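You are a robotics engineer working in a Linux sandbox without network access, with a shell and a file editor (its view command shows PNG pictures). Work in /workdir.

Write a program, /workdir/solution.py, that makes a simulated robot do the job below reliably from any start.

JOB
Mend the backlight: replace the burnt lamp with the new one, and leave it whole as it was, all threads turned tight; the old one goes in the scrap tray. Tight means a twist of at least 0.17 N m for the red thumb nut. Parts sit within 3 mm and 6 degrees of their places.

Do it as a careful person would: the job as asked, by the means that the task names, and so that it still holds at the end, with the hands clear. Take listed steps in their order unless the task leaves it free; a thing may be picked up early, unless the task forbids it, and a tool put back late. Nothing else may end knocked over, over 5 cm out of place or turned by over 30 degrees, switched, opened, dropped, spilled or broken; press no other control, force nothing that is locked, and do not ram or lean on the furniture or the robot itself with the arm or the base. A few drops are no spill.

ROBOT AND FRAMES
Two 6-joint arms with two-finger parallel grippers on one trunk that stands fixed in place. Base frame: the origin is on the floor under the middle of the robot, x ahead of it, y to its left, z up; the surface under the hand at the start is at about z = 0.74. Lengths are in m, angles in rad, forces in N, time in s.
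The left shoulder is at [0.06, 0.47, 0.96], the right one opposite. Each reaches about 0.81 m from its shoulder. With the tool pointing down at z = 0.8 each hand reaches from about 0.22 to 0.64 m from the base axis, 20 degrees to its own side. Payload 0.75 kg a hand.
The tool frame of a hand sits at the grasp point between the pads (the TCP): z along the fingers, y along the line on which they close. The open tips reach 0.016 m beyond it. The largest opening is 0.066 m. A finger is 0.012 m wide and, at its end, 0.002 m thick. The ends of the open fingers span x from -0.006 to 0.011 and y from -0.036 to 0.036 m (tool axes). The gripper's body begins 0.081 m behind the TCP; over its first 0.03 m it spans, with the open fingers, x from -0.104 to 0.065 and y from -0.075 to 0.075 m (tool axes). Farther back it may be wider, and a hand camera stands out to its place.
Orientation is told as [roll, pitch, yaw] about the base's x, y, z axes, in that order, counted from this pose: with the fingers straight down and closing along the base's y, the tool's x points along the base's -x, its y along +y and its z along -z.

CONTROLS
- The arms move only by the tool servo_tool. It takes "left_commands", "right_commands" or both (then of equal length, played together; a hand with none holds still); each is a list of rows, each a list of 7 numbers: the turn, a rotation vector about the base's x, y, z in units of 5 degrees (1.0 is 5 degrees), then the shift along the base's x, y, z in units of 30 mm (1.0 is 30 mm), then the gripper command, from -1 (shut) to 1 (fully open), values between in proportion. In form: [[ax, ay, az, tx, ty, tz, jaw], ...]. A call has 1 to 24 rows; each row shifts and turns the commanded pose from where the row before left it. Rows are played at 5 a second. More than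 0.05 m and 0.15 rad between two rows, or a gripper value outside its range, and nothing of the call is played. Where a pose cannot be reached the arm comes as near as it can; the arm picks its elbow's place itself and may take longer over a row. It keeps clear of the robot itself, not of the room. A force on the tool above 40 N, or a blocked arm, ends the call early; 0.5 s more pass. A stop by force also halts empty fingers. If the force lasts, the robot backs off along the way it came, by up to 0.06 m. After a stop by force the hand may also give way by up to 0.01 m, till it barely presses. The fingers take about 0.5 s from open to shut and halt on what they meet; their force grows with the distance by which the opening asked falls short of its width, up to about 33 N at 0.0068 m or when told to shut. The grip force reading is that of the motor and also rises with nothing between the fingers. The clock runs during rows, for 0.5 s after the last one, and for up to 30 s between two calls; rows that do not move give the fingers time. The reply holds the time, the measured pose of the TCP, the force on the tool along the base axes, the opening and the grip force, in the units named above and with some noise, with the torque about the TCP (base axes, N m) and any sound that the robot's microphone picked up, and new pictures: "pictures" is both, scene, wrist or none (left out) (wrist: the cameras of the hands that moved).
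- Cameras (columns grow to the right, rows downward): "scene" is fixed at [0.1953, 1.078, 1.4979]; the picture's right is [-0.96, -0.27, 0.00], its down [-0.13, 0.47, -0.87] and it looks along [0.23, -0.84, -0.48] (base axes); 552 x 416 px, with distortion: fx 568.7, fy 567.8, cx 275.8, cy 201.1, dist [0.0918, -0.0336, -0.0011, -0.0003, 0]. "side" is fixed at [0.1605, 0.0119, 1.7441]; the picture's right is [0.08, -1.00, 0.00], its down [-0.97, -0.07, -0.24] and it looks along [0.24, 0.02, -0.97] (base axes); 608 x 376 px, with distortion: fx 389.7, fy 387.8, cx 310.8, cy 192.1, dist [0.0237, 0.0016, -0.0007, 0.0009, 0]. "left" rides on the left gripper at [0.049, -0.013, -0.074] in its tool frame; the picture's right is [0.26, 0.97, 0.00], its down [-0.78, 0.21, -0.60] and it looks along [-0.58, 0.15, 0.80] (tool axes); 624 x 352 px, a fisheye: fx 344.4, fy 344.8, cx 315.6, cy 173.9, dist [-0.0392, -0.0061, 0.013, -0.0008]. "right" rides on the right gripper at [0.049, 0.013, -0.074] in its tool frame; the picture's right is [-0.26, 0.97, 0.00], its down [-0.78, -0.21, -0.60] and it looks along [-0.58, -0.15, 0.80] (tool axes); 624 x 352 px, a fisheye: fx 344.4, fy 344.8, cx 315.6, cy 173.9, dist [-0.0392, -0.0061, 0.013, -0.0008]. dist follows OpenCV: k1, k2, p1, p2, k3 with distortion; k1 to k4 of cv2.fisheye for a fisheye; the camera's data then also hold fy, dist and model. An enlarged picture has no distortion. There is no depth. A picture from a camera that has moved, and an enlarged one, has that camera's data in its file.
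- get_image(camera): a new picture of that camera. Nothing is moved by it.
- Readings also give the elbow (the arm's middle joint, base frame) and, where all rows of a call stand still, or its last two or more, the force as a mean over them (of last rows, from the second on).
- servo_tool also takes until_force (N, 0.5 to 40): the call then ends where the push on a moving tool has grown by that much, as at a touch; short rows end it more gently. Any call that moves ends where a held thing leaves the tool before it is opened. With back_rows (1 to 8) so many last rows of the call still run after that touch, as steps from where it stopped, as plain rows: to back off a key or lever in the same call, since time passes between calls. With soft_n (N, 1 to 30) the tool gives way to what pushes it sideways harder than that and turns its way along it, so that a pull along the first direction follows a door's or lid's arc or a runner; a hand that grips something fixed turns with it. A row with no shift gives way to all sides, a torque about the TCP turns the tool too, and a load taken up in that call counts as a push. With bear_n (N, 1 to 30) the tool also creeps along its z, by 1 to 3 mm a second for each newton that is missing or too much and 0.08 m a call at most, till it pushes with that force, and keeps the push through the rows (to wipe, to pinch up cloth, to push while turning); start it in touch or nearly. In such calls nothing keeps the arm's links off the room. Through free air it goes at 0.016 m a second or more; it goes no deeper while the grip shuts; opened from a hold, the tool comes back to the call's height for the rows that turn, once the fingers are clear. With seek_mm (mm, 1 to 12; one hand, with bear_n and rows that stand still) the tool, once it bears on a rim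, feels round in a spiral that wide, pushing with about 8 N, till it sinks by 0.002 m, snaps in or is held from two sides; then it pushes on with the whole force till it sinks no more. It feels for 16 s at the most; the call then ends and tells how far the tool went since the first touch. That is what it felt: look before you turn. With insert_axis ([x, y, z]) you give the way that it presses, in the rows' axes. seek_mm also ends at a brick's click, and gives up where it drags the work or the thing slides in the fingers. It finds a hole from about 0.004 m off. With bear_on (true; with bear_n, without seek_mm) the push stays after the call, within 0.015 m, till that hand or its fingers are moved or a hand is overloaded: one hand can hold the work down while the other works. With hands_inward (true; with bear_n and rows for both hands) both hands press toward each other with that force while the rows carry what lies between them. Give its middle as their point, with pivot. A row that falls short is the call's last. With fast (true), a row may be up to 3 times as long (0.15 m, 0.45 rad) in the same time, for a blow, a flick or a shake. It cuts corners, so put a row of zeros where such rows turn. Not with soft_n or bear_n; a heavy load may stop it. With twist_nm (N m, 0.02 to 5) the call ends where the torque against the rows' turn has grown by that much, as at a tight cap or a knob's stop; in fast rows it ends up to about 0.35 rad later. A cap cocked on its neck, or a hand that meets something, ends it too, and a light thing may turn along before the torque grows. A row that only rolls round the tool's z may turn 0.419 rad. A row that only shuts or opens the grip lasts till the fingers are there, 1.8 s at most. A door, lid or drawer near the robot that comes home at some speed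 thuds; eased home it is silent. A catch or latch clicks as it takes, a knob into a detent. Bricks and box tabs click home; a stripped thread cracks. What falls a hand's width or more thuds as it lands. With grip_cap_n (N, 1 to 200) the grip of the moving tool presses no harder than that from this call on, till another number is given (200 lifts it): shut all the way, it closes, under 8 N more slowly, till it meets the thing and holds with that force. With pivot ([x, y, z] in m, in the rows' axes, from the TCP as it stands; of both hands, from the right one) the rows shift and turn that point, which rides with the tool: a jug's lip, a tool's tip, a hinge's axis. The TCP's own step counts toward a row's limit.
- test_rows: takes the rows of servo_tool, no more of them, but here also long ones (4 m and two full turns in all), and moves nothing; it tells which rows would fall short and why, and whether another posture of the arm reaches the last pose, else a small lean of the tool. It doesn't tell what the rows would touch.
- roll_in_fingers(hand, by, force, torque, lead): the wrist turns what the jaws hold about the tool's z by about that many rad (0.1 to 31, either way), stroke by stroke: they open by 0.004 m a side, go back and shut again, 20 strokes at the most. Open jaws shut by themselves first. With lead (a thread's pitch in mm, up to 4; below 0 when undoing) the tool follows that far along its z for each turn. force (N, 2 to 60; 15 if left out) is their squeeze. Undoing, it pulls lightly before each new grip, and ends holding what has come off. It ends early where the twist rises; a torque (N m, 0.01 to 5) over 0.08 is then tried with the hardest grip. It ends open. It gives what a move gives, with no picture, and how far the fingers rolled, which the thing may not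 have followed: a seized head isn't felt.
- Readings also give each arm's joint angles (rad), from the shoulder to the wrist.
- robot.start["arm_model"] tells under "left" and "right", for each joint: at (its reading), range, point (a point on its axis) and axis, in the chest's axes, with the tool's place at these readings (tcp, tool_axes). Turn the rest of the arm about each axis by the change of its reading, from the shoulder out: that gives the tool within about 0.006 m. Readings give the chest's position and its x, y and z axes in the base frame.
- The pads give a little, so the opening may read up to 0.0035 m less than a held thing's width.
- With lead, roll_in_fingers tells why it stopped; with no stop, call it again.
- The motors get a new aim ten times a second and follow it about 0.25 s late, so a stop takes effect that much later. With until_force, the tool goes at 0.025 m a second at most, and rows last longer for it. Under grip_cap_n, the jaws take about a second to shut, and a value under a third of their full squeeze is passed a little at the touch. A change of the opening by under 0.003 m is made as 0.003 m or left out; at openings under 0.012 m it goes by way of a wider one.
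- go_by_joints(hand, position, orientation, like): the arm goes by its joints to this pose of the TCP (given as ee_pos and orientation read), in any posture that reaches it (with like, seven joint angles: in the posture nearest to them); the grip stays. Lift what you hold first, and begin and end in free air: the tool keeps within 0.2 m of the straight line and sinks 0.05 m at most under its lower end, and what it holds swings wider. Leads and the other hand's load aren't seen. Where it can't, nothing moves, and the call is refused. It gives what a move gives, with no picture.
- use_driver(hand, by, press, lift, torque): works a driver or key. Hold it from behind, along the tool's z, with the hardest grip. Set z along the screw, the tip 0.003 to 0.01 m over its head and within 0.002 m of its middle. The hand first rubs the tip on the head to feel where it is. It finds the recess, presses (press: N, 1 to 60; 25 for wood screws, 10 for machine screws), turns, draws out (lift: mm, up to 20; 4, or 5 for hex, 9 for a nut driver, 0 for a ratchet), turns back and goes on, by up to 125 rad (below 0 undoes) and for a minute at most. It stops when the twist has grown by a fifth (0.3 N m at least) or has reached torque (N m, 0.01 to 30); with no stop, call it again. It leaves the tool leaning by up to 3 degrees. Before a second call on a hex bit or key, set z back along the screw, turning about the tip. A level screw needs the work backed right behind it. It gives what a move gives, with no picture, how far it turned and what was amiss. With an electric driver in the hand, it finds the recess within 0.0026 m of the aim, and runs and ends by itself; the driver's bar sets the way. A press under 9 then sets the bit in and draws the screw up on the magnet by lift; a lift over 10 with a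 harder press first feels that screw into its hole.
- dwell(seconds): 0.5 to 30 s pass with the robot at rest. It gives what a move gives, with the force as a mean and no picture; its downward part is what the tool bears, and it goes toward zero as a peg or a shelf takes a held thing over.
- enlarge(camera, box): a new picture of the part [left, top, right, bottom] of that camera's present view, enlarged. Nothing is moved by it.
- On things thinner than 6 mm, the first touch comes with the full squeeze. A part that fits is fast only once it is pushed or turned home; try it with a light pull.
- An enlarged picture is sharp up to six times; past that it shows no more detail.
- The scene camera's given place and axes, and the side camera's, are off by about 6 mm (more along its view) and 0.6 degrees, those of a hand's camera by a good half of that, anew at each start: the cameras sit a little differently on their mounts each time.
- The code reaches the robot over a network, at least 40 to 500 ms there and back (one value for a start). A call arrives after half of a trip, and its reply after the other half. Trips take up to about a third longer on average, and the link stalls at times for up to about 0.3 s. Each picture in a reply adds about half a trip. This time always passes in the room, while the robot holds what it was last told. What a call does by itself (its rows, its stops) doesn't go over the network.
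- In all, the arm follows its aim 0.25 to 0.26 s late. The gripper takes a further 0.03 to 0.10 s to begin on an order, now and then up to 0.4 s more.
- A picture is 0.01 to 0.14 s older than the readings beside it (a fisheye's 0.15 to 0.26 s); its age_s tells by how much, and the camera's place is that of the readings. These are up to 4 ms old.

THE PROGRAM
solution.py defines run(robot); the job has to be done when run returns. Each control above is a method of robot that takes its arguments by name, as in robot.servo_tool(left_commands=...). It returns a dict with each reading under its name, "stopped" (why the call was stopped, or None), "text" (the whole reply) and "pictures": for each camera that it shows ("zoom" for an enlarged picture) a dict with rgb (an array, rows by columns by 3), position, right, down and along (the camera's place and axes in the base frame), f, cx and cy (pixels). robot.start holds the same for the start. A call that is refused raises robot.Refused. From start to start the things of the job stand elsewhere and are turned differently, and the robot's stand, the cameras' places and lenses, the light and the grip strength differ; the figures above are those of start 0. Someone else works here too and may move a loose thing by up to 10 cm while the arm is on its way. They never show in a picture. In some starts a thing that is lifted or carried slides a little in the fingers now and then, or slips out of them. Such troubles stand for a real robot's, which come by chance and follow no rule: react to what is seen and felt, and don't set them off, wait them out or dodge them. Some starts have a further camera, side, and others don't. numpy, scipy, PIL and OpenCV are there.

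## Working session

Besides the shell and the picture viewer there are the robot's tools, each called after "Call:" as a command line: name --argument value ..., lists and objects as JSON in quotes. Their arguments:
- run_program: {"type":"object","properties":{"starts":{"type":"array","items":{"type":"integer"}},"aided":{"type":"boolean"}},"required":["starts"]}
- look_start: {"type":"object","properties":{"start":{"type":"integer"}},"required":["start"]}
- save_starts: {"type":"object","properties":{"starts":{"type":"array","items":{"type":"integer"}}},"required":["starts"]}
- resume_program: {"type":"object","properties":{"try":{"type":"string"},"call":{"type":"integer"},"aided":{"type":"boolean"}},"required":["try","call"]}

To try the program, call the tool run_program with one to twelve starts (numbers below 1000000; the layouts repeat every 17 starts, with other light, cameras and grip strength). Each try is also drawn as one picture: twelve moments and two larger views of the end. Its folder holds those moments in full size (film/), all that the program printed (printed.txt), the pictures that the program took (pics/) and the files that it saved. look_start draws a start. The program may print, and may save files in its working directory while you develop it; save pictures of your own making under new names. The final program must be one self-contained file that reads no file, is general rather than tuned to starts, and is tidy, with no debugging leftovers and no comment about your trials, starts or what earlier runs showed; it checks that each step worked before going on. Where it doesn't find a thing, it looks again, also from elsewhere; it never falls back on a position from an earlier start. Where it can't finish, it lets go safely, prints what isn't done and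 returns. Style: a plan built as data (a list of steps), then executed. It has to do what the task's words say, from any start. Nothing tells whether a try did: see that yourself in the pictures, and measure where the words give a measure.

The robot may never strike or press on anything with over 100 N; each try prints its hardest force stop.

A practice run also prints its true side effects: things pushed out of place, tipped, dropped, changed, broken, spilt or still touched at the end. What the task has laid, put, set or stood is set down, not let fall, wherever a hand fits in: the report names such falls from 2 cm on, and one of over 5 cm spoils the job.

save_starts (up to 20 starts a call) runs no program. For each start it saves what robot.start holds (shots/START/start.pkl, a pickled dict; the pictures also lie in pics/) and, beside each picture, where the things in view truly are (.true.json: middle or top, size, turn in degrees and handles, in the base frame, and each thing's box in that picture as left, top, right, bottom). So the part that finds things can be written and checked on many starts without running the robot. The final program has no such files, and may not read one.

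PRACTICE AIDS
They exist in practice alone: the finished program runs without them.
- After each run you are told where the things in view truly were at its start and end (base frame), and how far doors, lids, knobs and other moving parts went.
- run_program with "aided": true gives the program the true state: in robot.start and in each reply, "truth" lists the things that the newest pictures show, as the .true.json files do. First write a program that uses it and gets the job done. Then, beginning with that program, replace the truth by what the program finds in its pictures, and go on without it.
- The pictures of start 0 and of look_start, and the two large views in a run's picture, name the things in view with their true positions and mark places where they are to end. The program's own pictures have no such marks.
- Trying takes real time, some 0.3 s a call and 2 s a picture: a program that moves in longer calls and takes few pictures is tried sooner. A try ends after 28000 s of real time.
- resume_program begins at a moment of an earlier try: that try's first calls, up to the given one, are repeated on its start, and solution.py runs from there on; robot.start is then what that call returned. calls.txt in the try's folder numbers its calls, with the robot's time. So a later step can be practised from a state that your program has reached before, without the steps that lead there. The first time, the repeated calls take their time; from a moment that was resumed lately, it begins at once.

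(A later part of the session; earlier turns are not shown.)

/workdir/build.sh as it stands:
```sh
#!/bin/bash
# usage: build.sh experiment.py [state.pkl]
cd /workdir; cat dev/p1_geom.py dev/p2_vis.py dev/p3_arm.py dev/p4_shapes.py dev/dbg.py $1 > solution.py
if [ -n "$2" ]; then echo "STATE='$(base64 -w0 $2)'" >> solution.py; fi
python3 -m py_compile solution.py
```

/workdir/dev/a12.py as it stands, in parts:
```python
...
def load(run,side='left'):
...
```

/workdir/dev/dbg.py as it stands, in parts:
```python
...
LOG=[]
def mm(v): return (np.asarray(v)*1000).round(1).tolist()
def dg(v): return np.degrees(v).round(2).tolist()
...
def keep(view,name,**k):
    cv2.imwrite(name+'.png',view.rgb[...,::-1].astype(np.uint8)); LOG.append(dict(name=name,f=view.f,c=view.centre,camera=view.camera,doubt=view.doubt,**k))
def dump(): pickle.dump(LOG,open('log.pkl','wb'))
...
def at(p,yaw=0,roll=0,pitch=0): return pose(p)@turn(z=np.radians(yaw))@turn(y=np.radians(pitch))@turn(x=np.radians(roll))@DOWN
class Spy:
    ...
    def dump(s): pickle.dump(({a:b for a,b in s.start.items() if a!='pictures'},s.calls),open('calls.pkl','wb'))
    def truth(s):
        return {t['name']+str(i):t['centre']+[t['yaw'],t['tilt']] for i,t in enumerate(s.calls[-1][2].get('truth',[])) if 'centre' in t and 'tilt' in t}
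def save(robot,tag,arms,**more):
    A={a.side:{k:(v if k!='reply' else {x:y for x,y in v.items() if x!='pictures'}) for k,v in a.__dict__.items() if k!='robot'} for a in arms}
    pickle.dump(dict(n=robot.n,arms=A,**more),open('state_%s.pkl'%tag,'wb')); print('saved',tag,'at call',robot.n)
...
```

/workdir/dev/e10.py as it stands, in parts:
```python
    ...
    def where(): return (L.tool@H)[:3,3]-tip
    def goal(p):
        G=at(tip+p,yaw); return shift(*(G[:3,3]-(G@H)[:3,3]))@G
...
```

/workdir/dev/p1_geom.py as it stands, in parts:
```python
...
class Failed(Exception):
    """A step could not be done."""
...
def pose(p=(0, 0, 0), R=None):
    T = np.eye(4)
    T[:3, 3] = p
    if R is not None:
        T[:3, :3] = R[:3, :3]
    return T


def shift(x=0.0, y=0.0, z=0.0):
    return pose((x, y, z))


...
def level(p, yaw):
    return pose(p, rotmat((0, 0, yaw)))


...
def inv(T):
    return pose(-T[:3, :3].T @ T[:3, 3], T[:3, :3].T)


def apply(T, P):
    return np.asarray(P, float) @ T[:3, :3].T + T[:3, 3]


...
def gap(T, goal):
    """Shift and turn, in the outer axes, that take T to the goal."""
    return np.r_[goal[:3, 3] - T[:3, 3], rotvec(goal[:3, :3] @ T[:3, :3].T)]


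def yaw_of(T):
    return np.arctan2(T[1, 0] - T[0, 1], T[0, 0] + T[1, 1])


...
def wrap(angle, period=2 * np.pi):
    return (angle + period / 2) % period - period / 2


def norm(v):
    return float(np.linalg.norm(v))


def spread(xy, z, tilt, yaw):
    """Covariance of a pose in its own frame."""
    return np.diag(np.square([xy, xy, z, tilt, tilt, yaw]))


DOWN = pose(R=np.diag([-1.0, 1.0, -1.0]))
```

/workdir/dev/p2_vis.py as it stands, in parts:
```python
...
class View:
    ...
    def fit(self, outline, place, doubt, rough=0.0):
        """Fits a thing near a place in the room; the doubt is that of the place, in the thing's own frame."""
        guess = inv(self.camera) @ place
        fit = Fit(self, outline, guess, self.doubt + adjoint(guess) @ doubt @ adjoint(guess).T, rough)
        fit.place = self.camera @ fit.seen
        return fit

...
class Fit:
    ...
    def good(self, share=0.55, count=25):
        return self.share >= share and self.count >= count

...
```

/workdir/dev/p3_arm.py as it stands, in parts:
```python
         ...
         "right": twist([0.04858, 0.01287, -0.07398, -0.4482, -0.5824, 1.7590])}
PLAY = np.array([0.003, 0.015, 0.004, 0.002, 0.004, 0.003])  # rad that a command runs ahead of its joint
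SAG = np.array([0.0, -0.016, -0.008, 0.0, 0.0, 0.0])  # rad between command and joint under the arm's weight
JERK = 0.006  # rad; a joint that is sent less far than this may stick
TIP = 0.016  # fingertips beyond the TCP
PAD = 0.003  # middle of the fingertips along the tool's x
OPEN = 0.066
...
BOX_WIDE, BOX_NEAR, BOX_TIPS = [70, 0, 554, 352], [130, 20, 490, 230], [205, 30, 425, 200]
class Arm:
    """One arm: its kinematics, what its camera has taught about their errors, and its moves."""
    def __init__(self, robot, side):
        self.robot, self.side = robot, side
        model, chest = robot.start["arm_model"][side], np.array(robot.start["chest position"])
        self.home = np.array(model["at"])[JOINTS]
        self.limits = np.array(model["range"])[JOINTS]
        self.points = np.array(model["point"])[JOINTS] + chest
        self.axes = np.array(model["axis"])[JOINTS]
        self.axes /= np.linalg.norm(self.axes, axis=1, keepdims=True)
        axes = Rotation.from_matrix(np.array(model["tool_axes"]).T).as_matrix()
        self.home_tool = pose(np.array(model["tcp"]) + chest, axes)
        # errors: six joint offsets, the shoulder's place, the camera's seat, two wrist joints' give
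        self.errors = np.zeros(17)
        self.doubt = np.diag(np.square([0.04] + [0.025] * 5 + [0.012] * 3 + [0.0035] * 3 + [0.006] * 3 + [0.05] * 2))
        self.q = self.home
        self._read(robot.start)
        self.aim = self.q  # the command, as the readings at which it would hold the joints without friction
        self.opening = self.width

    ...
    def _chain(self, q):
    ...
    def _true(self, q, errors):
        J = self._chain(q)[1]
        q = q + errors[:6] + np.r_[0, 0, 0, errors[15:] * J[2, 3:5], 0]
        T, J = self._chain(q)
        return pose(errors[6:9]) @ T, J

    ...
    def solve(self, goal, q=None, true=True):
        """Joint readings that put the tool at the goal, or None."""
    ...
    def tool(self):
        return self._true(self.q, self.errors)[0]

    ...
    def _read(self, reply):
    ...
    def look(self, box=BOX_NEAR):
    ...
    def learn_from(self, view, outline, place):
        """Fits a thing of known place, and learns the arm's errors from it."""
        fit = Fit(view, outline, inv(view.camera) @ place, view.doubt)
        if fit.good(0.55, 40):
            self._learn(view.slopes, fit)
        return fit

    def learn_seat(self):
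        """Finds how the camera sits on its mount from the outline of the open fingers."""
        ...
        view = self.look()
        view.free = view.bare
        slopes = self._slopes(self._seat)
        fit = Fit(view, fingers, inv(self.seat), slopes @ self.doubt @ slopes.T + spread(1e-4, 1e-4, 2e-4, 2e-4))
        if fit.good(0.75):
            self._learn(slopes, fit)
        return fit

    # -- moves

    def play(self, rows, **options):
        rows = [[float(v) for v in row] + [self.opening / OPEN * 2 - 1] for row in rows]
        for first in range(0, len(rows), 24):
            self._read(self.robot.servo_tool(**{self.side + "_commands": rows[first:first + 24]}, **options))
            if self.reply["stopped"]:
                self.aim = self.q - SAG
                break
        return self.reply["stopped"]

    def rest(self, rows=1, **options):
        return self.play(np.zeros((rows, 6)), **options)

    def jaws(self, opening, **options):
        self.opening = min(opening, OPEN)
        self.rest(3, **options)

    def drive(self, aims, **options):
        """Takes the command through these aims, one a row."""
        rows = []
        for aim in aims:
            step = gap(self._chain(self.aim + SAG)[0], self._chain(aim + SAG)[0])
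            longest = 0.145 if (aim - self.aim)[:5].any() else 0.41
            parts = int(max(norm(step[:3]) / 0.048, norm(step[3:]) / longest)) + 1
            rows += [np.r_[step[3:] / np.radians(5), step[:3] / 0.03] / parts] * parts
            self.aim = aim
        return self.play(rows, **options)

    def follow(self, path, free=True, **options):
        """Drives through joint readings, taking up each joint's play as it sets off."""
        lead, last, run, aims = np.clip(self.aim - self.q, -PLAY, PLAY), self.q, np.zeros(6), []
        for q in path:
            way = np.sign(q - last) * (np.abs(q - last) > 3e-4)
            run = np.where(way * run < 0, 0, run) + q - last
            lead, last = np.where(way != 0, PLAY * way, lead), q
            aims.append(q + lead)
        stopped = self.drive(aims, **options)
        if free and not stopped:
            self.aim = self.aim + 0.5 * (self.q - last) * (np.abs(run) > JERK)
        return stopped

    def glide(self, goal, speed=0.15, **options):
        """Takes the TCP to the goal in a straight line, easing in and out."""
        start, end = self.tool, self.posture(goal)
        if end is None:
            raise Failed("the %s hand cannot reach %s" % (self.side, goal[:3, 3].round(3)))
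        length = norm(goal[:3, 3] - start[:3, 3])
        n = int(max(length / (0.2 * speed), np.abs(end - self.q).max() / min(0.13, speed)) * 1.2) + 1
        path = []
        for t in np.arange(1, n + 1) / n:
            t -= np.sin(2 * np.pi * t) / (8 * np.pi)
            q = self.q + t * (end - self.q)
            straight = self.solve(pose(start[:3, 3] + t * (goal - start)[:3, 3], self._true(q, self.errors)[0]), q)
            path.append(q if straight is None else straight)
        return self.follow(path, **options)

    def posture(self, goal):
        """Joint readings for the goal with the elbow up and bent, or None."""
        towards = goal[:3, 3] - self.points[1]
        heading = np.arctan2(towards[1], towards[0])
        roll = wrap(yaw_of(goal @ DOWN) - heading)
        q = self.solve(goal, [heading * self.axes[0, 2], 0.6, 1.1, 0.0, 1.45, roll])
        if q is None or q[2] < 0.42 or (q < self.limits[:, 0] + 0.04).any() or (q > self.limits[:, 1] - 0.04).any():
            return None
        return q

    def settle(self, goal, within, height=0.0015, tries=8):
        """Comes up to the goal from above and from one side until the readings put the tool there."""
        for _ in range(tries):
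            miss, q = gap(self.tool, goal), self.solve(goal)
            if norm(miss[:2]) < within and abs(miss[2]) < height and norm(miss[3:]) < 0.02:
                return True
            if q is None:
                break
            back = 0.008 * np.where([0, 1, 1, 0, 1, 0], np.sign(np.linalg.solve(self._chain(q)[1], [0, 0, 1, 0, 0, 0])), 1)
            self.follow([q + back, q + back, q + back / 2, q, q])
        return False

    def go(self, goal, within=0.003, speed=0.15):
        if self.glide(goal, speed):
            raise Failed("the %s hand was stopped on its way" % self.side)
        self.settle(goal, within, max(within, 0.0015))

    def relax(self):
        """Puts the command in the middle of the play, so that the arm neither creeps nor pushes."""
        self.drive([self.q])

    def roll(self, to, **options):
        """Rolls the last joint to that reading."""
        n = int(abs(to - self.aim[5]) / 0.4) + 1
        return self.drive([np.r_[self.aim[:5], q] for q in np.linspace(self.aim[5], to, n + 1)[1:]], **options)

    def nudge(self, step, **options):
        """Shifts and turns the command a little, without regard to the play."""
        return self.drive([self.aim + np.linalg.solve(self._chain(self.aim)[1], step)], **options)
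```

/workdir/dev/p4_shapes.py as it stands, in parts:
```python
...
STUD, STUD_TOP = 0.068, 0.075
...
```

```bash
cd /workdir; cat > dev/plot.py <<'E'
import cv2,numpy as np
COL=[(200,0,0),(0,0,220),(0,150,0),(0,140,200),(150,0,150),(90,90,90)]
def panel(series,title='',w=600,h=170,ylim=None):
    im=np.full((h,w,3),255,np.uint8); ys=np.concatenate([np.asarray(s,float) for s in series]); lo,hi=ylim or (ys.min(),ys.max()); hi+=1e-9
    Y=lambda v:int(h-12-(v-lo)/(hi-lo)*(h-28))
    if lo<0<hi: cv2.line(im,(0,Y(0)),(w,Y(0)),(200,200,200))
    for c,s in zip(COL,series):
        P=np.array([[int(40+i*(w-45)/max(1,len(s)-1)),Y(v)] for i,v in enumerate(s)]); cv2.polylines(im,[P],False,c,1,cv2.LINE_AA)
        for p in P: cv2.circle(im,tuple(map(int,p)),1,c,-1)
    cv2.putText(im,title,(50,12),0,0.42,(0,0,0)); cv2.putText(im,'%.1f'%hi,(0,20),0,0.35,(0,0,0)); cv2.putText(im,'%.1f'%lo,(0,h-10),0,0.35,(0,0,0))
    return im
E
python3 - <<'E'
import sys; sys.path.insert(0,'dev'); from lib import *; from plot import *
L=pickle.load(open('runs/021_start2/log.pkl','rb'))
for l in L:
    if l[0]=='roll': print((l[1][5]).round(1),((l[1]-l[2])*1000).round(1))
D=[l for l in L if l[0]!='roll']; cols=[]
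for k in (0,1):
    d=D[k*120:(k+1)*120]; a=np.array([l[1] for l in d]); q=np.array([l[2] for l in d])
    cols.append(np.vstack([panel([(a[:,j]-a[0,j])*1000,(q[:,j]-a[0,j])*1000,(a-q)[:,j]*1000],'pose%d j%d cmd(blue) read(red) lead(green); 2nd half wiggle'%(k,j),640) for j in range(5)]))
cv2.imwrite('view/m.png',np.hstack(cols))
E
```

```text
-2.8 [  0.4 -14.8  -5.5   1.5   1.2  -5.6]
-1.4 [ -0.  -14.6 -12.1   0.8   5.3   4.2]
0.0 [  0.5 -14.7 -21.5  -1.3   9.2   9.5]
1.4 [  0.6 -14.9  -9.    0.3   0.1   4.7]
2.8 [  0.3 -14.8 -16.1  -1.2   9.4   4.8]
1.4 [  0.5 -14.8  -6.8  -0.7  -2.5 -10.3]
0.0 [  0.3 -15.2  -7.3   1.7   1.5  -9.6]
-1.4 [  0.3 -15.2 -11.9   0.6   1.1  -8.3]
-2.8 [  0.4 -15.5  -9.5  -0.7   3.   -4.1]
0.0 [  0.4 -15.7  -7.3   0.2  -0.    8.1]
-2.8 [ -0.2 -30.3  -9.2  -0.9   1.5  -6. ]
-1.4 [ -2.2 -29.4 -10.8   2.1   6.3   3.2]
0.0 [ -2.4 -29.  -10.4   0.4   2.2   1.9]
1.4 [ -2.3 -28.5  -9.9   0.1  -0.1   2.6]
2.8 [ -1.9 -28.2  -9.8  -1.8   2.3   6.7]
1.4 [ -2.5 -27.8 -12.6  -0.5   6.1  -7.7]
0.0 [ -2.6 -26.7 -14.    0.8   2.5 -10.4]
-1.4 [ -2.9 -25.7 -12.4   3.    2.5 -11.6]
-2.8 [ -2.5 -25.4 -12.    0.7   4.9 -10.5]
0.0 [ -2.6 -25.1 -11.9   3.5   3.8  -2.4]
```

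View /workdir/view/m.png

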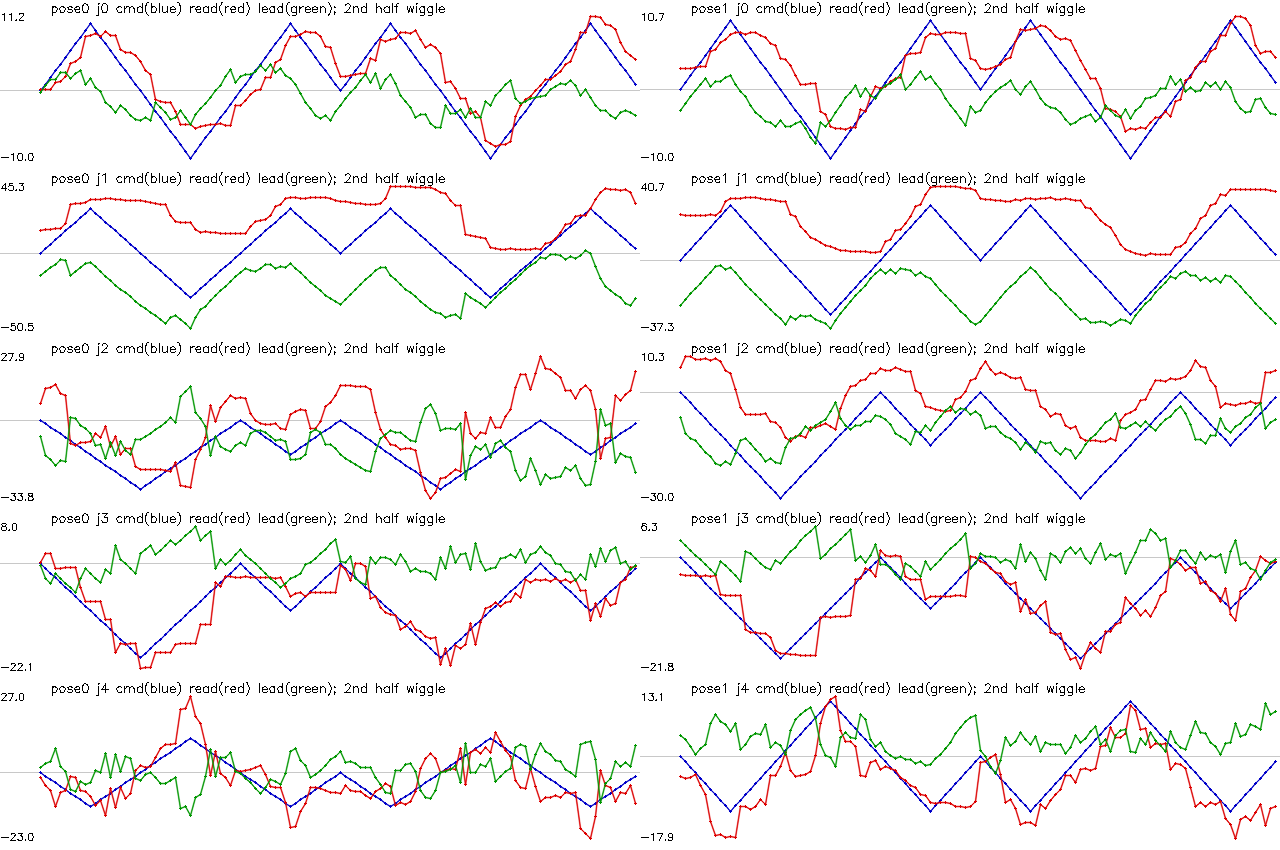

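```bash
cd /workdir; cat > dev/e13.py <<'E'
def run(robot):
    robot=Spy(robot)
    try: main(robot)
    finally: dump(); robot.dump()
def main(robot):
    L=Arm(robot,'left')
    def to(q):
        T=L._chain(q)[0]
        r=robot.go_by_joints(hand='left',position=T[:3,3].tolist(),orientation=Rotation.from_matrix((T@DOWN)[:3,:3]).as_euler('xyz').tolist(),like=np.insert(q,2,0).tolist())
        L._read(r); LOG.append((tag,q.copy(),L.q.copy(),L.force.copy(),L.reply['t'])); return r
    for P in ([0.475,0.072,0.87],[0.475,0.208,0.87]):
        q0=L.posture(at(P,-45)); tag='roll'
        for a in (-2.8,-1.4,0,1.4,2.8,-2.8,0): q0[5]=a; r=to(q0); print(r['t'])
        tri=np.r_[np.arange(0,10),np.arange(10,-10,-1),np.arange(-10,10),np.arange(10,0,-1)]/10
        tag='plain'
        for i,t in enumerate(tri):
            r=to(q0+np.array([0.010*t,0.030*t,0.015*tri[(i+10)%60],0.010*tri[(i+10)%60],-0.012*t,0.015*t]))
        print(r['t'])
E
./build.sh dev/e13.py
```

```text
(no output)
```

Call:
run_program --starts '[2]' --aided true

```text
start 2: the program ran to its end; ended at 134 s after 134 calls; force stops 0; side effects: none; picture: runs/022_start2/film.png
truly, at the start (base frame, m): new lamp middle [0.342, -0.13, 0.753], turned -7.0 degrees; white reflector middle [0.475, 0.14, 0.774], turned -90.0 degrees; blue diffuser frame middle [0.475, 0.14, 0.788], turned -90.0 degrees; opal pane middle [0.475, 0.14, 0.796], turned -90.0 degrees; wooden field frame middle [0.475, 0.14, 0.806], turned -90.0 degrees; red thumb nut middle [0.475, 0.208, 0.819], turned -90.0 degrees; red thumb nut middle [0.475, 0.072, 0.819], turned -90.0 degrees; scrap tray top [0.52, -0.095, 0.752], turned 90.0 degrees; backlight base middle [0.475, 0.14, 0.786], turned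 -90.0 degrees; repair kit board middle [0.45, 0.14, 0.748], turned -90.0 degrees; scrap tray middle [0.52, -0.095, 0.76], turned -90.0 degrees; backlight leaflet middle [0.748, 0.089, 0.873], turned -81.0 degrees
truly, at the end (base frame, m): new lamp middle [0.342, -0.13, 0.753], turned -7.0 degrees; white reflector middle [0.475, 0.14, 0.774], turned -90.0 degrees; blue diffuser frame middle [0.475, 0.14, 0.788], turned -90.0 degrees; opal pane middle [0.475, 0.14, 0.796], turned -90.0 degrees; wooden field frame middle [0.475, 0.14, 0.806], turned -90.0 degrees; red thumb nut middle [0.475, 0.208, 0.819], turned -90.0 degrees; red thumb nut middle [0.475, 0.072, 0.819], turned -90.0 degrees; scrap tray top [0.52, -0.095, 0.752], turned 90.0 degrees; backlight base middle [0.475, 0.14, 0.786], turned -90.0 degrees; repair kit board middle [0.45, 0.14, 0.748], turned -90.0 degrees; backlight leaflet middle [0.748, 0.089, 0.873], turned -81.0 degrees; scrap tray middle [0.52, -0.095, 0.76], turned -90.0 degrees
3.4
5.2
7.0
8.8
10.7
15.6
18.4
67.2
70.0
71.9
73.7
75.5
77.4
82.3
85.1
133.8
```

```bash
cd /workdir; python3 - <<'E'
import sys; sys.path.insert(0,'dev'); from lib import *; from plot import *
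L=pickle.load(open('runs/022_start2/log.pkl','rb'))
for l in L:
    if l[0]=='roll': print((l[1][5]).round(1),((l[1]-l[2])*1000).round(1))
D=[l for l in L if l[0]!='roll']; cols=[]
for k in (0,1):
    d=D[k*60:(k+1)*60]; a=np.array([l[1] for l in d]); q=np.array([l[2] for l in d])
    cols.append(np.vstack([panel([(a[:,j]-a[0,j])*1000,(q[:,j]-a[0,j])*1000,(a-q)[:,j]*1000],'pose%d j%d cmd(blue) read(red) lead(green)'%(k,j),500,130) for j in range(6)]))
cv2.imwrite('view/m.png',np.hstack(cols))
E
```

```text
-2.8 [  1.5  -7.9 -12.4   2.5   1.6  -5.5]
-1.4 [  1.8 -10.7  -5.7  -1.1  -4.3   4.3]
0.0 [  1.6 -15.4  -6.9   2.1  -0.3   5.4]
1.4 [  1.4 -15.4  -2.5  -0.6  -3.    5.4]
2.8 [  1.8 -16.   -7.7   0.2  -2.4   6.5]
-2.8 [  1.7 -17.2 -14.6  -1.    8.3  -6.6]
0.0 [  0.9 -17.   -4.6  -0.   -3.1   8.3]
-2.8 [ -0.6 -33.9  -3.   -0.7   1.1  -2.9]
-1.4 [ -0.8 -33.   -4.4   0.8  -2.6   8.1]
0.0 [ -0.8 -32.7  -3.5  -0.3  -2.6   4. ]
1.4 [ -0.1 -31.1  -4.7   1.2  -1.6   5.7]
2.8 [ -0.1 -30.7  -4.5   0.9  -2.4   7.5]
-2.8 [ -0.7 -29.3  -6.3   1.2  -2.6  -5.5]
0.0 [ -0.  -27.5  -6.9  -2.   -3.2   3.8]
```

View /workdir/view/m.png

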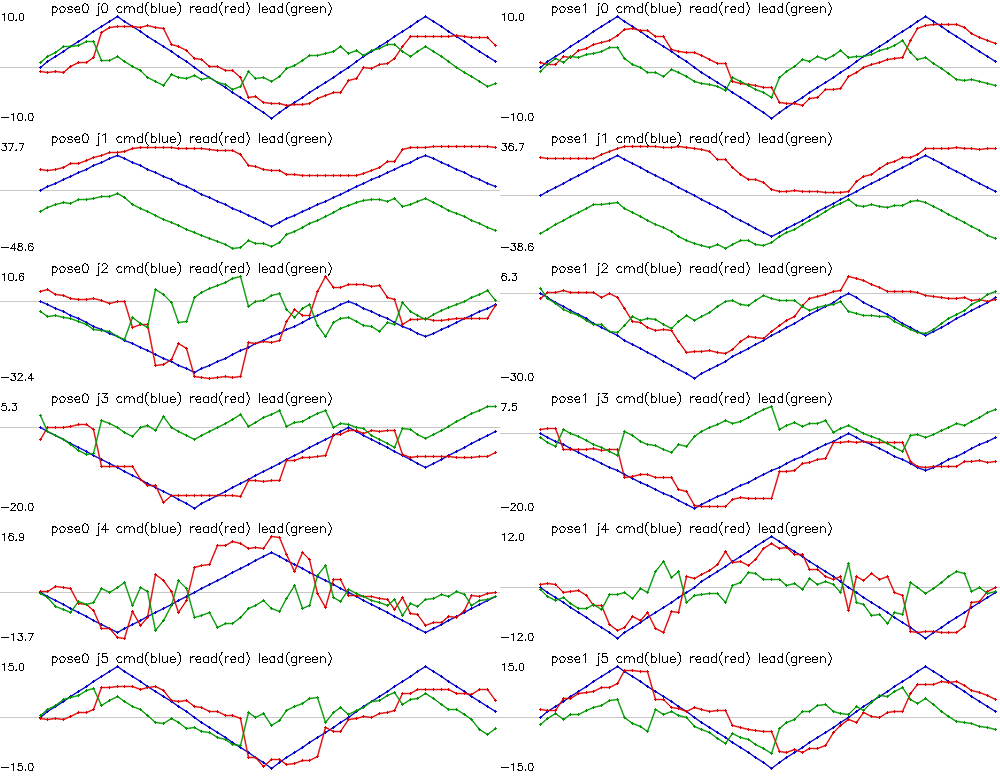

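```bash
cd /workdir; python3 - <<'E'
s=open('dev/p3_arm.py').read()
s=s.replace("PLAY = np.array([0.003, 0.015, 0.004, 0.002, 0.004, 0.003])","PLAY = np.array([0.003, 0.015, 0.004, 0.0015, 0.002, 0.006])")
s=s.replace("SAG = np.array([0.0, -0.016, -0.008, 0.0, 0.0, 0.0])","SAG = np.array([0.0, -0.019, -0.008, 0.0, 0.0, 0.0])")
s=s.replace("        self.aim = self.q  # the command, as the readings at which it would hold the joints without friction\n","        self.sag = SAG\n        self.aim = self.q  # the command less the sag: where it would hold the joints without friction\n")
s=s.replace("self.aim = self.q - SAG","self.aim = self.q - self.sag")
s=s.replace("step = gap(self._chain(self.aim + SAG)[0], self._chain(aim + SAG)[0])","step = gap(self._chain(self.aim + self.sag)[0], self._chain(aim + self.sag)[0])")
s=s.replace("            self.aim = self.aim + 0.5 * (self.q - last) * (np.abs(run) > JERK)\n","            lesson = 0.35 * np.clip(self.q - last, -0.01, 0.01) * (np.abs(run) > JERK)\n            self.aim, self.sag = self.aim + lesson, self.sag - lesson\n")
s=s.replace("    def play(self, rows, **options):",'''    def wake(self, goal):
        """Goes to a pose as read, which makes the command known exactly."""
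        q = self.solve(goal, true=False)
        angles = Rotation.from_matrix((goal @ DOWN)[:3, :3]).as_euler("xyz")
        self._read(self.robot.go_by_joints(hand=self.side, position=goal[:3, 3].tolist(), orientation=angles.tolist(),
                                           like=np.insert(q, 2, 0).tolist()))
        self.aim = q - self.sag

    def play(self, rows, **options):''')
open('dev/p3_arm.py','w').write(s)
E
cat > dev/e14.py <<'E'
def run(robot):
    robot=Spy(robot)
    try: main(robot)
    finally: dump(); robot.dump()
def main(robot):
    L=Arm(robot,'left'); L.wake(at([0.40,0.2,0.95])); rng=np.random.default_rng(1)
    W=np.array([1,1,0.5,0.04,0.04,0.04])
    def trim(G,wig,gain=1.0):
        J=L._chain(L.q)[1]; k=[0,2,3,4,5]; d=np.zeros(6); d[k]=gain*np.linalg.lstsq(J[:,k]*W[:,None],gap(L.tool,G)*W,rcond=None)[0]
        lead=np.clip(L.aim-L.q,-PLAY,PLAY); lead=np.where(np.abs(d)>[6e-4,1,0.002,0.001,0.001,0.004],PLAY*np.sign(d),0.5*lead); lead[1]=0
        a=L.q+d+lead
        if wig: L.drive([a+[0,0,0,0,0,-0.012*np.sign(lead[5]+1e-9)],a])
        else: L.drive([a])
    for P in ([0.40,0.047,0.85],[0.40,0.183,0.85]):
      for how in ('settle','trim','trimw'):
        E=[];D=[]
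        for i in range(7):
            G=at(np.array(P)+np.r_[rng.uniform(-0.002,0.002,2),0],-30)
            L.glide(shift(*rng.uniform(-0.01,0.01,2),0.015)@G,0.1); L.glide(G,0.05); e=[gap(L.tool,G)]
            for j in range(3):
                if how=='settle': L.settle(G,0,0,1)
                else: trim(G,how=='trimw')
                e.append(gap(L.tool,G))
            T=L.tool; G2=shift(z=-0.008)@T
            if how=='settle': L.glide(G2,0.02)
            else: W[2]=1; trim(G2,how=='trimw'); W[2]=0.5
            e.append(gap(L.tool,G2)); E.append(e)
        E=np.array(E)*1000; LOG.append((P,how,E))
        print(P[1],how,'xy rms',np.sqrt((E[...,:2]**2).sum(2).mean(0)).round(2),'z rms',np.sqrt((E[...,2]**2).mean(0)).round(1),'rot',np.sqrt((E[...,3:]**2).sum(2).mean(0)).round(0),'sag',mm(L.sag))
E
./build.sh dev/e14.py
```

```text
(no output)
```

Call:
run_program --starts '[2]' --aided true

```text
start 2: the program ran to its end; ended at 283 s after 253 calls; force stops 0; side effects: none; picture: runs/023_start2/film.png
truly, at the start (base frame, m): new lamp middle [0.342, -0.13, 0.753], turned -7.0 degrees; white reflector middle [0.475, 0.14, 0.774], turned -90.0 degrees; blue diffuser frame middle [0.475, 0.14, 0.788], turned -90.0 degrees; opal pane middle [0.475, 0.14, 0.796], turned -90.0 degrees; wooden field frame middle [0.475, 0.14, 0.806], turned -90.0 degrees; red thumb nut middle [0.475, 0.208, 0.819], turned -90.0 degrees; red thumb nut middle [0.475, 0.072, 0.819], turned -90.0 degrees; scrap tray top [0.52, -0.095, 0.752], turned 90.0 degrees; backlight base middle [0.475, 0.14, 0.786], turned -90.0 degrees; repair kit board middle [0.45, 0.14, 0.748], turned -90.0 degrees; scrap tray middle [0.52, -0.095, 0.76], turned -90.0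 degrees; backlight leaflet middle [0.748, 0.089, 0.873], turned -81.0 degrees
truly, at the end (base frame, m): new lamp middle [0.342, -0.13, 0.753], turned -7.0 degrees; white reflector middle [0.475, 0.14, 0.774], turned -90.0 degrees; blue diffuser frame middle [0.475, 0.14, 0.788], turned -90.0 degrees; opal pane middle [0.475, 0.14, 0.796], turned -90.0 degrees; wooden field frame middle [0.475, 0.14, 0.806], turned -90.0 degrees; red thumb nut middle [0.475, 0.208, 0.819], turned -90.0 degrees; red thumb nut middle [0.475, 0.072, 0.819], turned -90.0 degrees; scrap tray top [0.52, -0.095, 0.752], turned 90.0 degrees; repair kit board middle [0.45, 0.14, 0.748], turned -90.0 degrees; backlight base middle [0.475, 0.14, 0.786], turned -90.0 degrees; scrap tray middle [0.52, -0.095, 0.76], turned -90.0 degrees; backlight leaflet middle [0.748, 0.089, 0.873], turned -81.0 degrees
0.047 settle xy rms [1.75 1.69 1.47 1.43 0.77] z rms [1.1 1.1 0.4 1.1 1.5] rot [6. 6. 4. 4. 3.] sag [1.8, -27.3, 3.3, -0.5, -6.9, 5.3]
0.047 trim xy rms [2.07 1.21 0.85 0.49 1.55] z rms [1.1 1.8 1.  1.  3. ] rot [ 7.  5.  6.  5. 14.] sag [-1.0, -16.4, -11.3, -0.5, -0.5, -0.8]
0.047 trimw xy rms [1.1  0.6  0.91 0.58 1.53] z rms [1.1 0.6 0.6 0.4 2.4] rot [ 4.  7.  6.  7. 15.] sag [-0.3, -24.7, -3.9, -0.5, -4.4, -2.3]
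0.183 settle xy rms [1.73 1.15 1.1  0.92 0.58] z rms [1.2 1.1 1.2 0.8 1. ] rot [7. 4. 4. 5. 2.] sag [3.0, -15.4, -7.1, -1.7, -3.5, 5.4]
0.183 trim xy rms [1.31 0.9  0.63 0.8  1.13] z rms [1.  0.5 0.6 0.7 1.8] rot [ 4.  6.  7.  6. 23.] sag [-1.8, -16.1, -7.3, -1.7, -1.8, -3.0]
0.183 trimw xy rms [1.99 1.1  0.93 0.84 1.25] z rms [1.3 0.6 0.8 0.8 2. ] rot [ 7.  7.  7.  7. 24.] sag [1.9, -14.2, -12.4, -1.7, 0.4, -2.0]
```

```bash
cd /workdir; python3 - <<'E'
s=open('dev/p3_arm.py').read()
a=s.index("    # -- moves")
s=s[:a]+'''    # -- moves

    def _load(self, q):
        """How hard the arm's weight bears on each joint, against a middling posture."""
        out = norm(self._chain(q)[0][:2, 3] - self.points[1][:2])
        return np.array([1, (out / 0.49) ** 2, 1, 1, 1, 1])

    def _hold(self, q):
        """The command that would hold the joints there if they had no friction."""
        return q + self.sag * self._load(q)

    def wake(self, goal):
        """Goes by the joints to a pose as read; from then on the command is known exactly."""
        self.command = self.solve(goal, true=False)
        angles = Rotation.from_matrix((goal @ DOWN)[:3, :3]).as_euler("xyz")
        self._read(self.robot.go_by_joints(hand=self.side, position=goal[:3, 3].tolist(), orientation=angles.tolist(),
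                                           like=np.insert(self.command, 2, 0).tolist()))

    def play(self, rows, **options):
        rows = [[float(v) for v in row] + [self.opening / OPEN * 2 - 1] for row in rows]
        for first in range(0, len(rows), 24):
            self._read(self.robot.servo_tool(**{self.side + "_commands": rows[first:first + 24]}, **options))
            if self.reply["stopped"]:
                self.command = self.q
                break
        return self.reply["stopped"]

    def rest(self, rows=1, **options):
        return self.play(np.zeros((rows, 6)), **options)

    def jaws(self, opening, **options):
        self.opening = min(opening, OPEN)
        self.rest(3, **options)

    def drive(self, commands, **options):
        """Takes the command through these joint angles, one set a row."""
        rows = []
        for command in commands:
            step = gap(self._chain(self.command)[0], self._chain(command)[0])
            longest = 0.145 if (command - self.command)[:5].any() else 0.41
            parts = int(max(norm(step[:3]) / 0.048, norm(step[3:]) / longest)) + 1
            rows += [np.r_[step[3:] / np.radians(5), step[:3] / 0.03] / parts] * parts
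            self.command = command
        return self.play(rows, **options)

    def follow(self, path, free=True, **options):
        """Drives through joint readings, taking up each joint's play as it sets off."""
        lead = np.clip((self.command - self._hold(self.q)) / (PLAY * self._load(self.q)), -1, 1)
        last, run, commands = self.q, np.zeros(6), []
        for q in path:
            way = np.sign(q - last) * (np.abs(q - last) > 3e-4)
            run = np.where(way * run < 0, 0, run) + q - last
            lead, last = np.where(way != 0, way, lead), q
            commands.append(self._hold(q) + lead * PLAY * self._load(q))
        stopped = self.drive(commands, **options)
        if free and not stopped:
            self.sag = self.sag - 0.1 * np.clip(self.q - last, -0.01, 0.01) * (np.abs(run) > 0.015)
        return stopped

    def glide(self, goal, speed=0.15, **options):
        """Takes the TCP to the goal in a straight line, easing in and out."""
        start, end = self.tool, self.posture(goal)
        if end is None:
            raise Failed("the %s hand cannot reach %s" % (self.side, goal[:3, 3].round(3)))
        length = norm(goal[:3, 3] - start[:3, 3])
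        n = int(max(length / (0.2 * speed), np.abs(end - self.q).max() / min(0.13, 2 * speed)) * 1.2) + 1
        path = []
        for t in np.arange(1, n + 1) / n:
            t -= np.sin(2 * np.pi * t) / (8 * np.pi)
            q = self.q + t * (end - self.q)
            straight = self.solve(pose(start[:3, 3] + t * (goal - start)[:3, 3], self._true(q, self.errors)[0]), q)
            path.append(q if straight is None else straight)
        return self.follow(path, **options)

    def posture(self, goal):
        """Joint readings for the goal with the elbow up and bent, or None."""
        towards = goal[:3, 3] - self.points[1]
        heading = np.arctan2(towards[1], towards[0])
        roll = wrap(yaw_of(goal @ DOWN) - heading)
        q = self.solve(goal, [heading * self.axes[0, 2], 0.6, 1.1, 0.0, 1.45, roll])
        if q is None or q[2] < 0.42 or (q < self.limits[:, 0] + 0.04).any() or (q > self.limits[:, 1] - 0.04).any():
            return None
        return q

    def trim(self, goal):
        """One small correction that leaves the sticky shoulder where it is."""
        weights, moving = np.array([1, 1, 0.5, 0.05, 0.05, 0.06]), [0, 2, 3, 4, 5]
        J, step = self._chain(self.q)[1], np.zeros(6)
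        step[moving] = np.linalg.lstsq(J[:, moving] * weights[:, None], gap(self.tool, goal) * weights, rcond=None)[0]
        lead = 0.5 * np.clip(self.command - self._hold(self.q), -PLAY, PLAY) * [1, 0, 1, 1, 1, 1]
        lead = np.where(np.abs(step) > 0.25 * PLAY, PLAY * np.sign(step), lead)
        return self.drive([self._hold(self.q + step) + lead])

    def settle(self, goal, within, height=0.002, tries=10):
        """Corrects until the readings put the tool at the goal; the demand eases with each try."""
        for done in range(tries):
            miss = gap(self.tool, goal)
            if norm(miss[:2]) < within * (1 + done / tries) and abs(miss[2]) < height and norm(miss[3:]) < 0.016:
                return True
            shoulder = np.linalg.solve(self._chain(self.q)[1], miss)[1]
            if (self.glide(goal, 0.05) if abs(shoulder) > 0.014 else self.trim(goal)):
                break
        return False

    def go(self, goal, within=0.003, speed=0.15):
        if self.glide(goal, speed):
            raise Failed("the %s hand was stopped on its way" % self.side)
        self.settle(goal, within, max(within, 0.002))

    def relax(self):
        """Puts the command in the middle of the play, so that the arm neither creeps nor pushes."""
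        self.drive([self._hold(self.q)])

    def roll(self, to, **options):
        """Rolls the last joint to that reading."""
        angles = np.linspace(self.command[5], to, int(abs(to - self.command[5]) / 0.4) + 2)[1:]
        return self.drive([np.r_[self.command[:5], angle] for angle in angles], **options)

    def nudge(self, step, **options):
        """Shifts and turns the command a little, without regard to the play."""
        return self.drive([self.command + np.linalg.solve(self._chain(self.command)[1], step)], **options)
'''
s=s.replace("        self.sag = SAG\n        self.aim = self.q  # the command less the sag: where it would hold the joints without friction\n","        self.sag, self.command = SAG, self.q\n")
s=s.replace("PLAY = np.array([0.003, 0.015,","PLAY = np.array([0.003, 0.014,").replace("SAG = np.array([0.0, -0.019,","SAG = np.array([0.0, -0.02,")
s=s.replace("JERK = 0.006  # rad; a joint that is sent less far than this may stick\n","")
open('dev/p3_arm.py','w').write(s)
E
cat > dev/e15.py <<'E'
def run(robot):
    robot=Spy(robot)
    try: main(robot)
    finally: dump(); robot.dump()
def main(robot):
    L=Arm(robot,'left'); R=Arm(robot,'right')
    B=level([0.475,0.14,0.748],-np.pi/2)
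    R.wake(at([0.30,-0.3,0.98])); c=B[:3,3]; L.wake(at(c+[-0.04,0,0.2]))
    k=0
    for p,o in (([-0.04,0,0.2],(0,0,0)),([0,0.04,0.15],(-90,0,0)),([0,0.0,0.15],(60,10,0)),([-0.02,0.04,0.15],(-45,0,10))):
        G=at(c+p,*o); L.glide(G); L.rest()
        if k<1: f=L.learn_seat()
        v=L.look(); f=L.learn_from(v,whole_outline,B); k+=1; print('cal',round(f.share,2),f.count)
    def st(tag): print('  ',tag,robot.n,'tool',mm(L.tool[:3,3]),'w',L.width,'F',L.force,L.reply['stopped'])
    def tr(*names): print('   truth',[(k[:8],x) for k,x in robot.truth().items() if any(n in k for n in names)])
    def sight(B,d=0.002):
        v=L.look(); f=v.fit(whole_outline,B,spread(d,0,0,10*d)); return v,(level(f.place[:3,3],yaw_of(f.place)) if f.good() else B),f
    # draw it nearer
    L.go(at(c+[0,0,0.10],-90)); v,B,f=sight(B); c=B[:3,3]
    L.go(at(c+[0,0,0.085],-90),0.001); L.glide(at(c+[0,0,0.040],-90),0.05); L.settle(at(c+[0,0,0.040],-90),0.001); L.relax(); st('down'); keep(L.look(BOX_WIDE),'around'); L.jaws(0); st('shut')
    L.glide(shift(-0.04,0.04)@L.tool,0.04,free=False); st('slid'); L.relax(); L.jaws(OPEN); L.glide(shift(z=0.06)@L.tool,0.05); st('up')
    v,B,f=sight(shift(-0.04,0.04)@B,0.004); print(mm(B[:3,3]),dg(yaw_of(B)),f.share); tr('base')
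    for x in (-STUD,STUD):
        n=apply(B,[x,0,0.064])
        L.jaws(0.036); save(robot,'n%d'%(x>0),[L,R],B=B)
        G=at(n+[0,0,0.05],-30); L.glide(G); L.roll(-2.8); L.rest(); yaw=np.degrees(yaw_of(L.tool@DOWN))
        L.go(at(n+[0,0,0.04],yaw),0.0015,0.05); v,B,f=sight(B); n=apply(B,[x,0,0.064]); L.go(at(n+[0,0,0.019],yaw),0.001,0.05); L.relax(); h=0
        for i in range(9):
            v,B,f=sight(B)
            g=v.fit(nut_outline,B@shift(x,0,0.064+h),spread(0.0003,0.002,0,0),rough=0.0003)
            if g.good(): h=(inv(B)@g.place)[2,3]-0.064
            n=apply(B,[x,0,0.064]); G=at(n+[0,0,0.019+h],yaw); print(i,robot.n,mm(B[:3,3]),dg(yaw_of(B)),round(f.share,2),'h',mm(h),round(g.share,2),'miss',mm(gap(L.tool,G)[:3]))
            if i==8: break
            L.settle(G,0.001)
            L.jaws(0.0); L.roll(2.8); L.jaws(0.036); L.roll(-2.8)
        G=at(n+[0,0,0.0064],yaw)@shift(-PAD,0,-0.0175); L.settle(G,0.0008); L.relax(); L.jaws(0); st('shut')
        L.glide(shift(z=0.02)@L.tool,0.03); st('up')
        p=apply(B,[x,-0.085,0]); L.glide(at([p[0],p[1],L.tool[2,3]],yaw)); L.go(at(p+[0,0,0.025],yaw)); L.glide(at(p+[0,0,0.0165],yaw),0.02,free=False); st('down')
        L.jaws(0.036); L.glide(at(p+[0,0,0.035],yaw),0.05); keep(L.look(),'parked%d'%(x>0)); tr('nut','base'); L.glide(at(p+[0,0,0.11],yaw))
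    L.jaws(OPEN); c=B[:3,3]
    L.go(at(c+[0,0,0.12],-90)); save(robot,'nuts_off',[L,R],B=B)
    keep(L.look(),'over'); keep(L.look(BOX_WIDE),'overw')
    L.go(at([0.475,0.375,0.90],0)); keep(L.look(BOX_WIDE),'rails')
E
./build.sh dev/e15.py
```

```text
(no output)
```

Call:
run_program --starts '[2]' --aided true

```text
start 2: the program ran to its end; ended at 290 s after 193 calls; force stops 0; side effects: none; picture: runs/024_start2/film.png
truly, at the start (base frame, m): new lamp middle [0.342, -0.13, 0.753], turned -7.0 degrees; white reflector middle [0.475, 0.14, 0.774], turned -90.0 degrees; blue diffuser frame middle [0.475, 0.14, 0.788], turned -90.0 degrees; opal pane middle [0.475, 0.14, 0.796], turned -90.0 degrees; wooden field frame middle [0.475, 0.14, 0.806], turned -90.0 degrees; red thumb nut middle [0.475, 0.208, 0.819], turned -90.0 degrees; red thumb nut middle [0.475, 0.072, 0.819], turned -90.0 degrees; scrap tray top [0.52, -0.095, 0.752], turned 90.0 degrees; backlight base middle [0.475, 0.14, 0.786], turned -90.0 degrees; repair kit board middle [0.45, 0.14, 0.748], turned -90.0 degrees; scrap tray middle [0.52, -0.095, 0.76], turned -90.0 degrees; backlight leaflet middle [0.748, 0.089, 0.873], turned -81.0 degrees
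truly, at the end (base frame, m): new lamp middle [0.342, -0.13, 0.753], turned -7.0 degrees; white reflector middle [0.438, 0.173, 0.774], turned -89.0 degrees; blue diffuser frame middle [0.438, 0.173, 0.788], turned -89.0 degrees; opal pane middle [0.438, 0.173, 0.796], turned -89.0 degrees; wooden field frame middle [0.438, 0.173, 0.806], turned -89.0 degrees; red thumb nut middle [0.358, 0.241, 0.755], turned -51.0 degrees; red thumb nut middle [0.356, 0.106, 0.755], turned -49.0 degrees; scrap tray top [0.52, -0.095, 0.752], turned 90.0 degrees; backlight base middle [0.438, 0.173, 0.786], turned -89.0 degrees; repair kit board middle [0.45, 0.14, 0.748], turned -90.0 degrees; checkered cloth middle [0.779, 0.527, 0.762], its own corners [[0.739, 0.54, 0.741], [0.687, 0.487, 0.772], [0.774, 0.432, 0.741], [0.828, 0.593, 0.746]], 22% lying open; scrap tray middle [0.52, -0.095, 0.76], turned -90.0 degrees; backlight leaflet middle [0.748, 0.089, 0.873], turned -81.0 degrees
4 236
   down 22 tool [476.3, 140.1, 788.3] w 0.066 F [-2.7  2.6 -2. ] None
   shut 24 tool [475.7, 140.0, 788.5] w 0.055 F [ 0.8 -0.9  0.8] None
   slid 25 tool [437.7, 172.7, 788.9] w 0.055 F [ 13.6 -13.6  -9.3] None
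   up 28 tool [436.8, 172.2, 848.1] w 0.066 F [ 0.2 -0.8 -4.9] None
[438.6, 172.6, 748.7] -88.92 0.8591549295774648
   truth [('backligh', [0.438, 0.173, 0.786, -89.0, 0])]
saved n0 at call 30
0 39 [438.3, 172.2, 747.5] -88.86 0.85 h -0.2 0.92 miss [-1.1, 1.0, -0.7]
1 45 [436.3, 172.2, 747.6] -90.05 0.81 h 0.3 0.9 miss [-0.7, -0.7, -0.5]
2 50 [437.1, 173.1, 747.4] -89.63 0.82 h 1.3 0.92 miss [-1.2, -0.6, -0.1]
3 57 [436.8, 172.8, 747.6] -89.84 0.81 h 2.0 0.87 miss [-0.4, -0.8, -0.2]
4 62 [436.4, 172.8, 747.6] -90.24 0.81 h 2.8 0.88 miss [-0.8, -1.6, 0.3]
5 68 [436.8, 172.4, 747.6] -89.98 0.8 h 3.9 0.92 miss [-0.3, 1.3, -0.6]
6 74 [436.9, 172.2, 747.6] -89.62 0.79 h 4.6 0.87 miss [-1.3, -0.7, -0.4]
7 80 [437.4, 172.0, 747.7] -89.37 0.79 h 5.4 0.87 miss [1.5, 0.4, 0.4]
8 87 [436.4, 172.6, 747.7] -90.22 0.79 h 5.3 0.88 miss [-1.5, 0.6, -1.3]
   shut 91 tool [432.9, 241.0, 835.0] w 0.0233 F [ 1.7 -0.8  0.5] None
   up 92 tool [432.1, 241.6, 852.2] w 0.0233 F [ 0.6  0.  -4.8] None
   down 95 tool [353.5, 240.4, 764.9] w 0.0233 F [ 1.3 -1.1  8.2] None
   truth [('red thum', [0.358, 0.241, 0.755, -51.0, 0]), ('red thum', [0.439, 0.105, 0.819, -89.0, 0]), ('backligh', [0.438, 0.173, 0.786, -89.0, 0])]
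saved n1 at call 100
0 119 [440.0, 171.4, 747.2] -89.05 0.96 h -0.4 0.93 miss [-1.1, -0.2, -2.6]
1 128 [439.6, 172.9, 747.3] -89.46 0.94 h 0.2 0.93 miss [0.1, 0.8, -0.6]
2 133 [439.9, 172.3, 747.4] -90.05 0.91 h 1.2 0.9 miss [-0.6, 2.0, -1.4]
3 139 [440.6, 172.0, 747.5] -91.1 0.8 h 1.7 0.9 miss [-0.7, -1.2, -2.3]
4 147 [440.0, 173.1, 747.9] -90.68 0.85 h 2.6 0.9 miss [-0.4, -0.7, -0.4]
5 152 [439.6, 172.6, 747.5] -89.61 0.95 h 3.6 0.9 miss [-0.3, 0.1, -1.4]
6 159 [439.0, 172.5, 747.5] -89.25 0.95 h 4.5 0.9 miss [0.6, 0.1, -1.7]
7 164 [439.5, 172.8, 747.3] -89.57 0.94 h 4.9 0.9 miss [-0.6, 0.5, -3.0]
8 175 [440.7, 172.2, 747.5] -90.76 0.88 h 5.2 0.9 miss [0.9, -1.2, 0.2]
   shut 179 tool [437.2, 105.5, 836.4] w 0.0228 F [-0.7 -0.1 -0.8] None
   up 180 tool [437.0, 105.7, 856.8] w 0.0228 F [ 2.1 -1.3 -5.2] None
   down 183 tool [354.7, 104.9, 765.9] w 0.0228 F [0.  1.3 6.4] None
   truth [('red thum', [0.358, 0.241, 0.755, -51.0, 0]), ('red thum', [0.356, 0.106, 0.755, -49.0, 0]), ('backligh', [0.438, 0.173, 0.786, -89.0, 0])]
saved nuts_off at call 189
```

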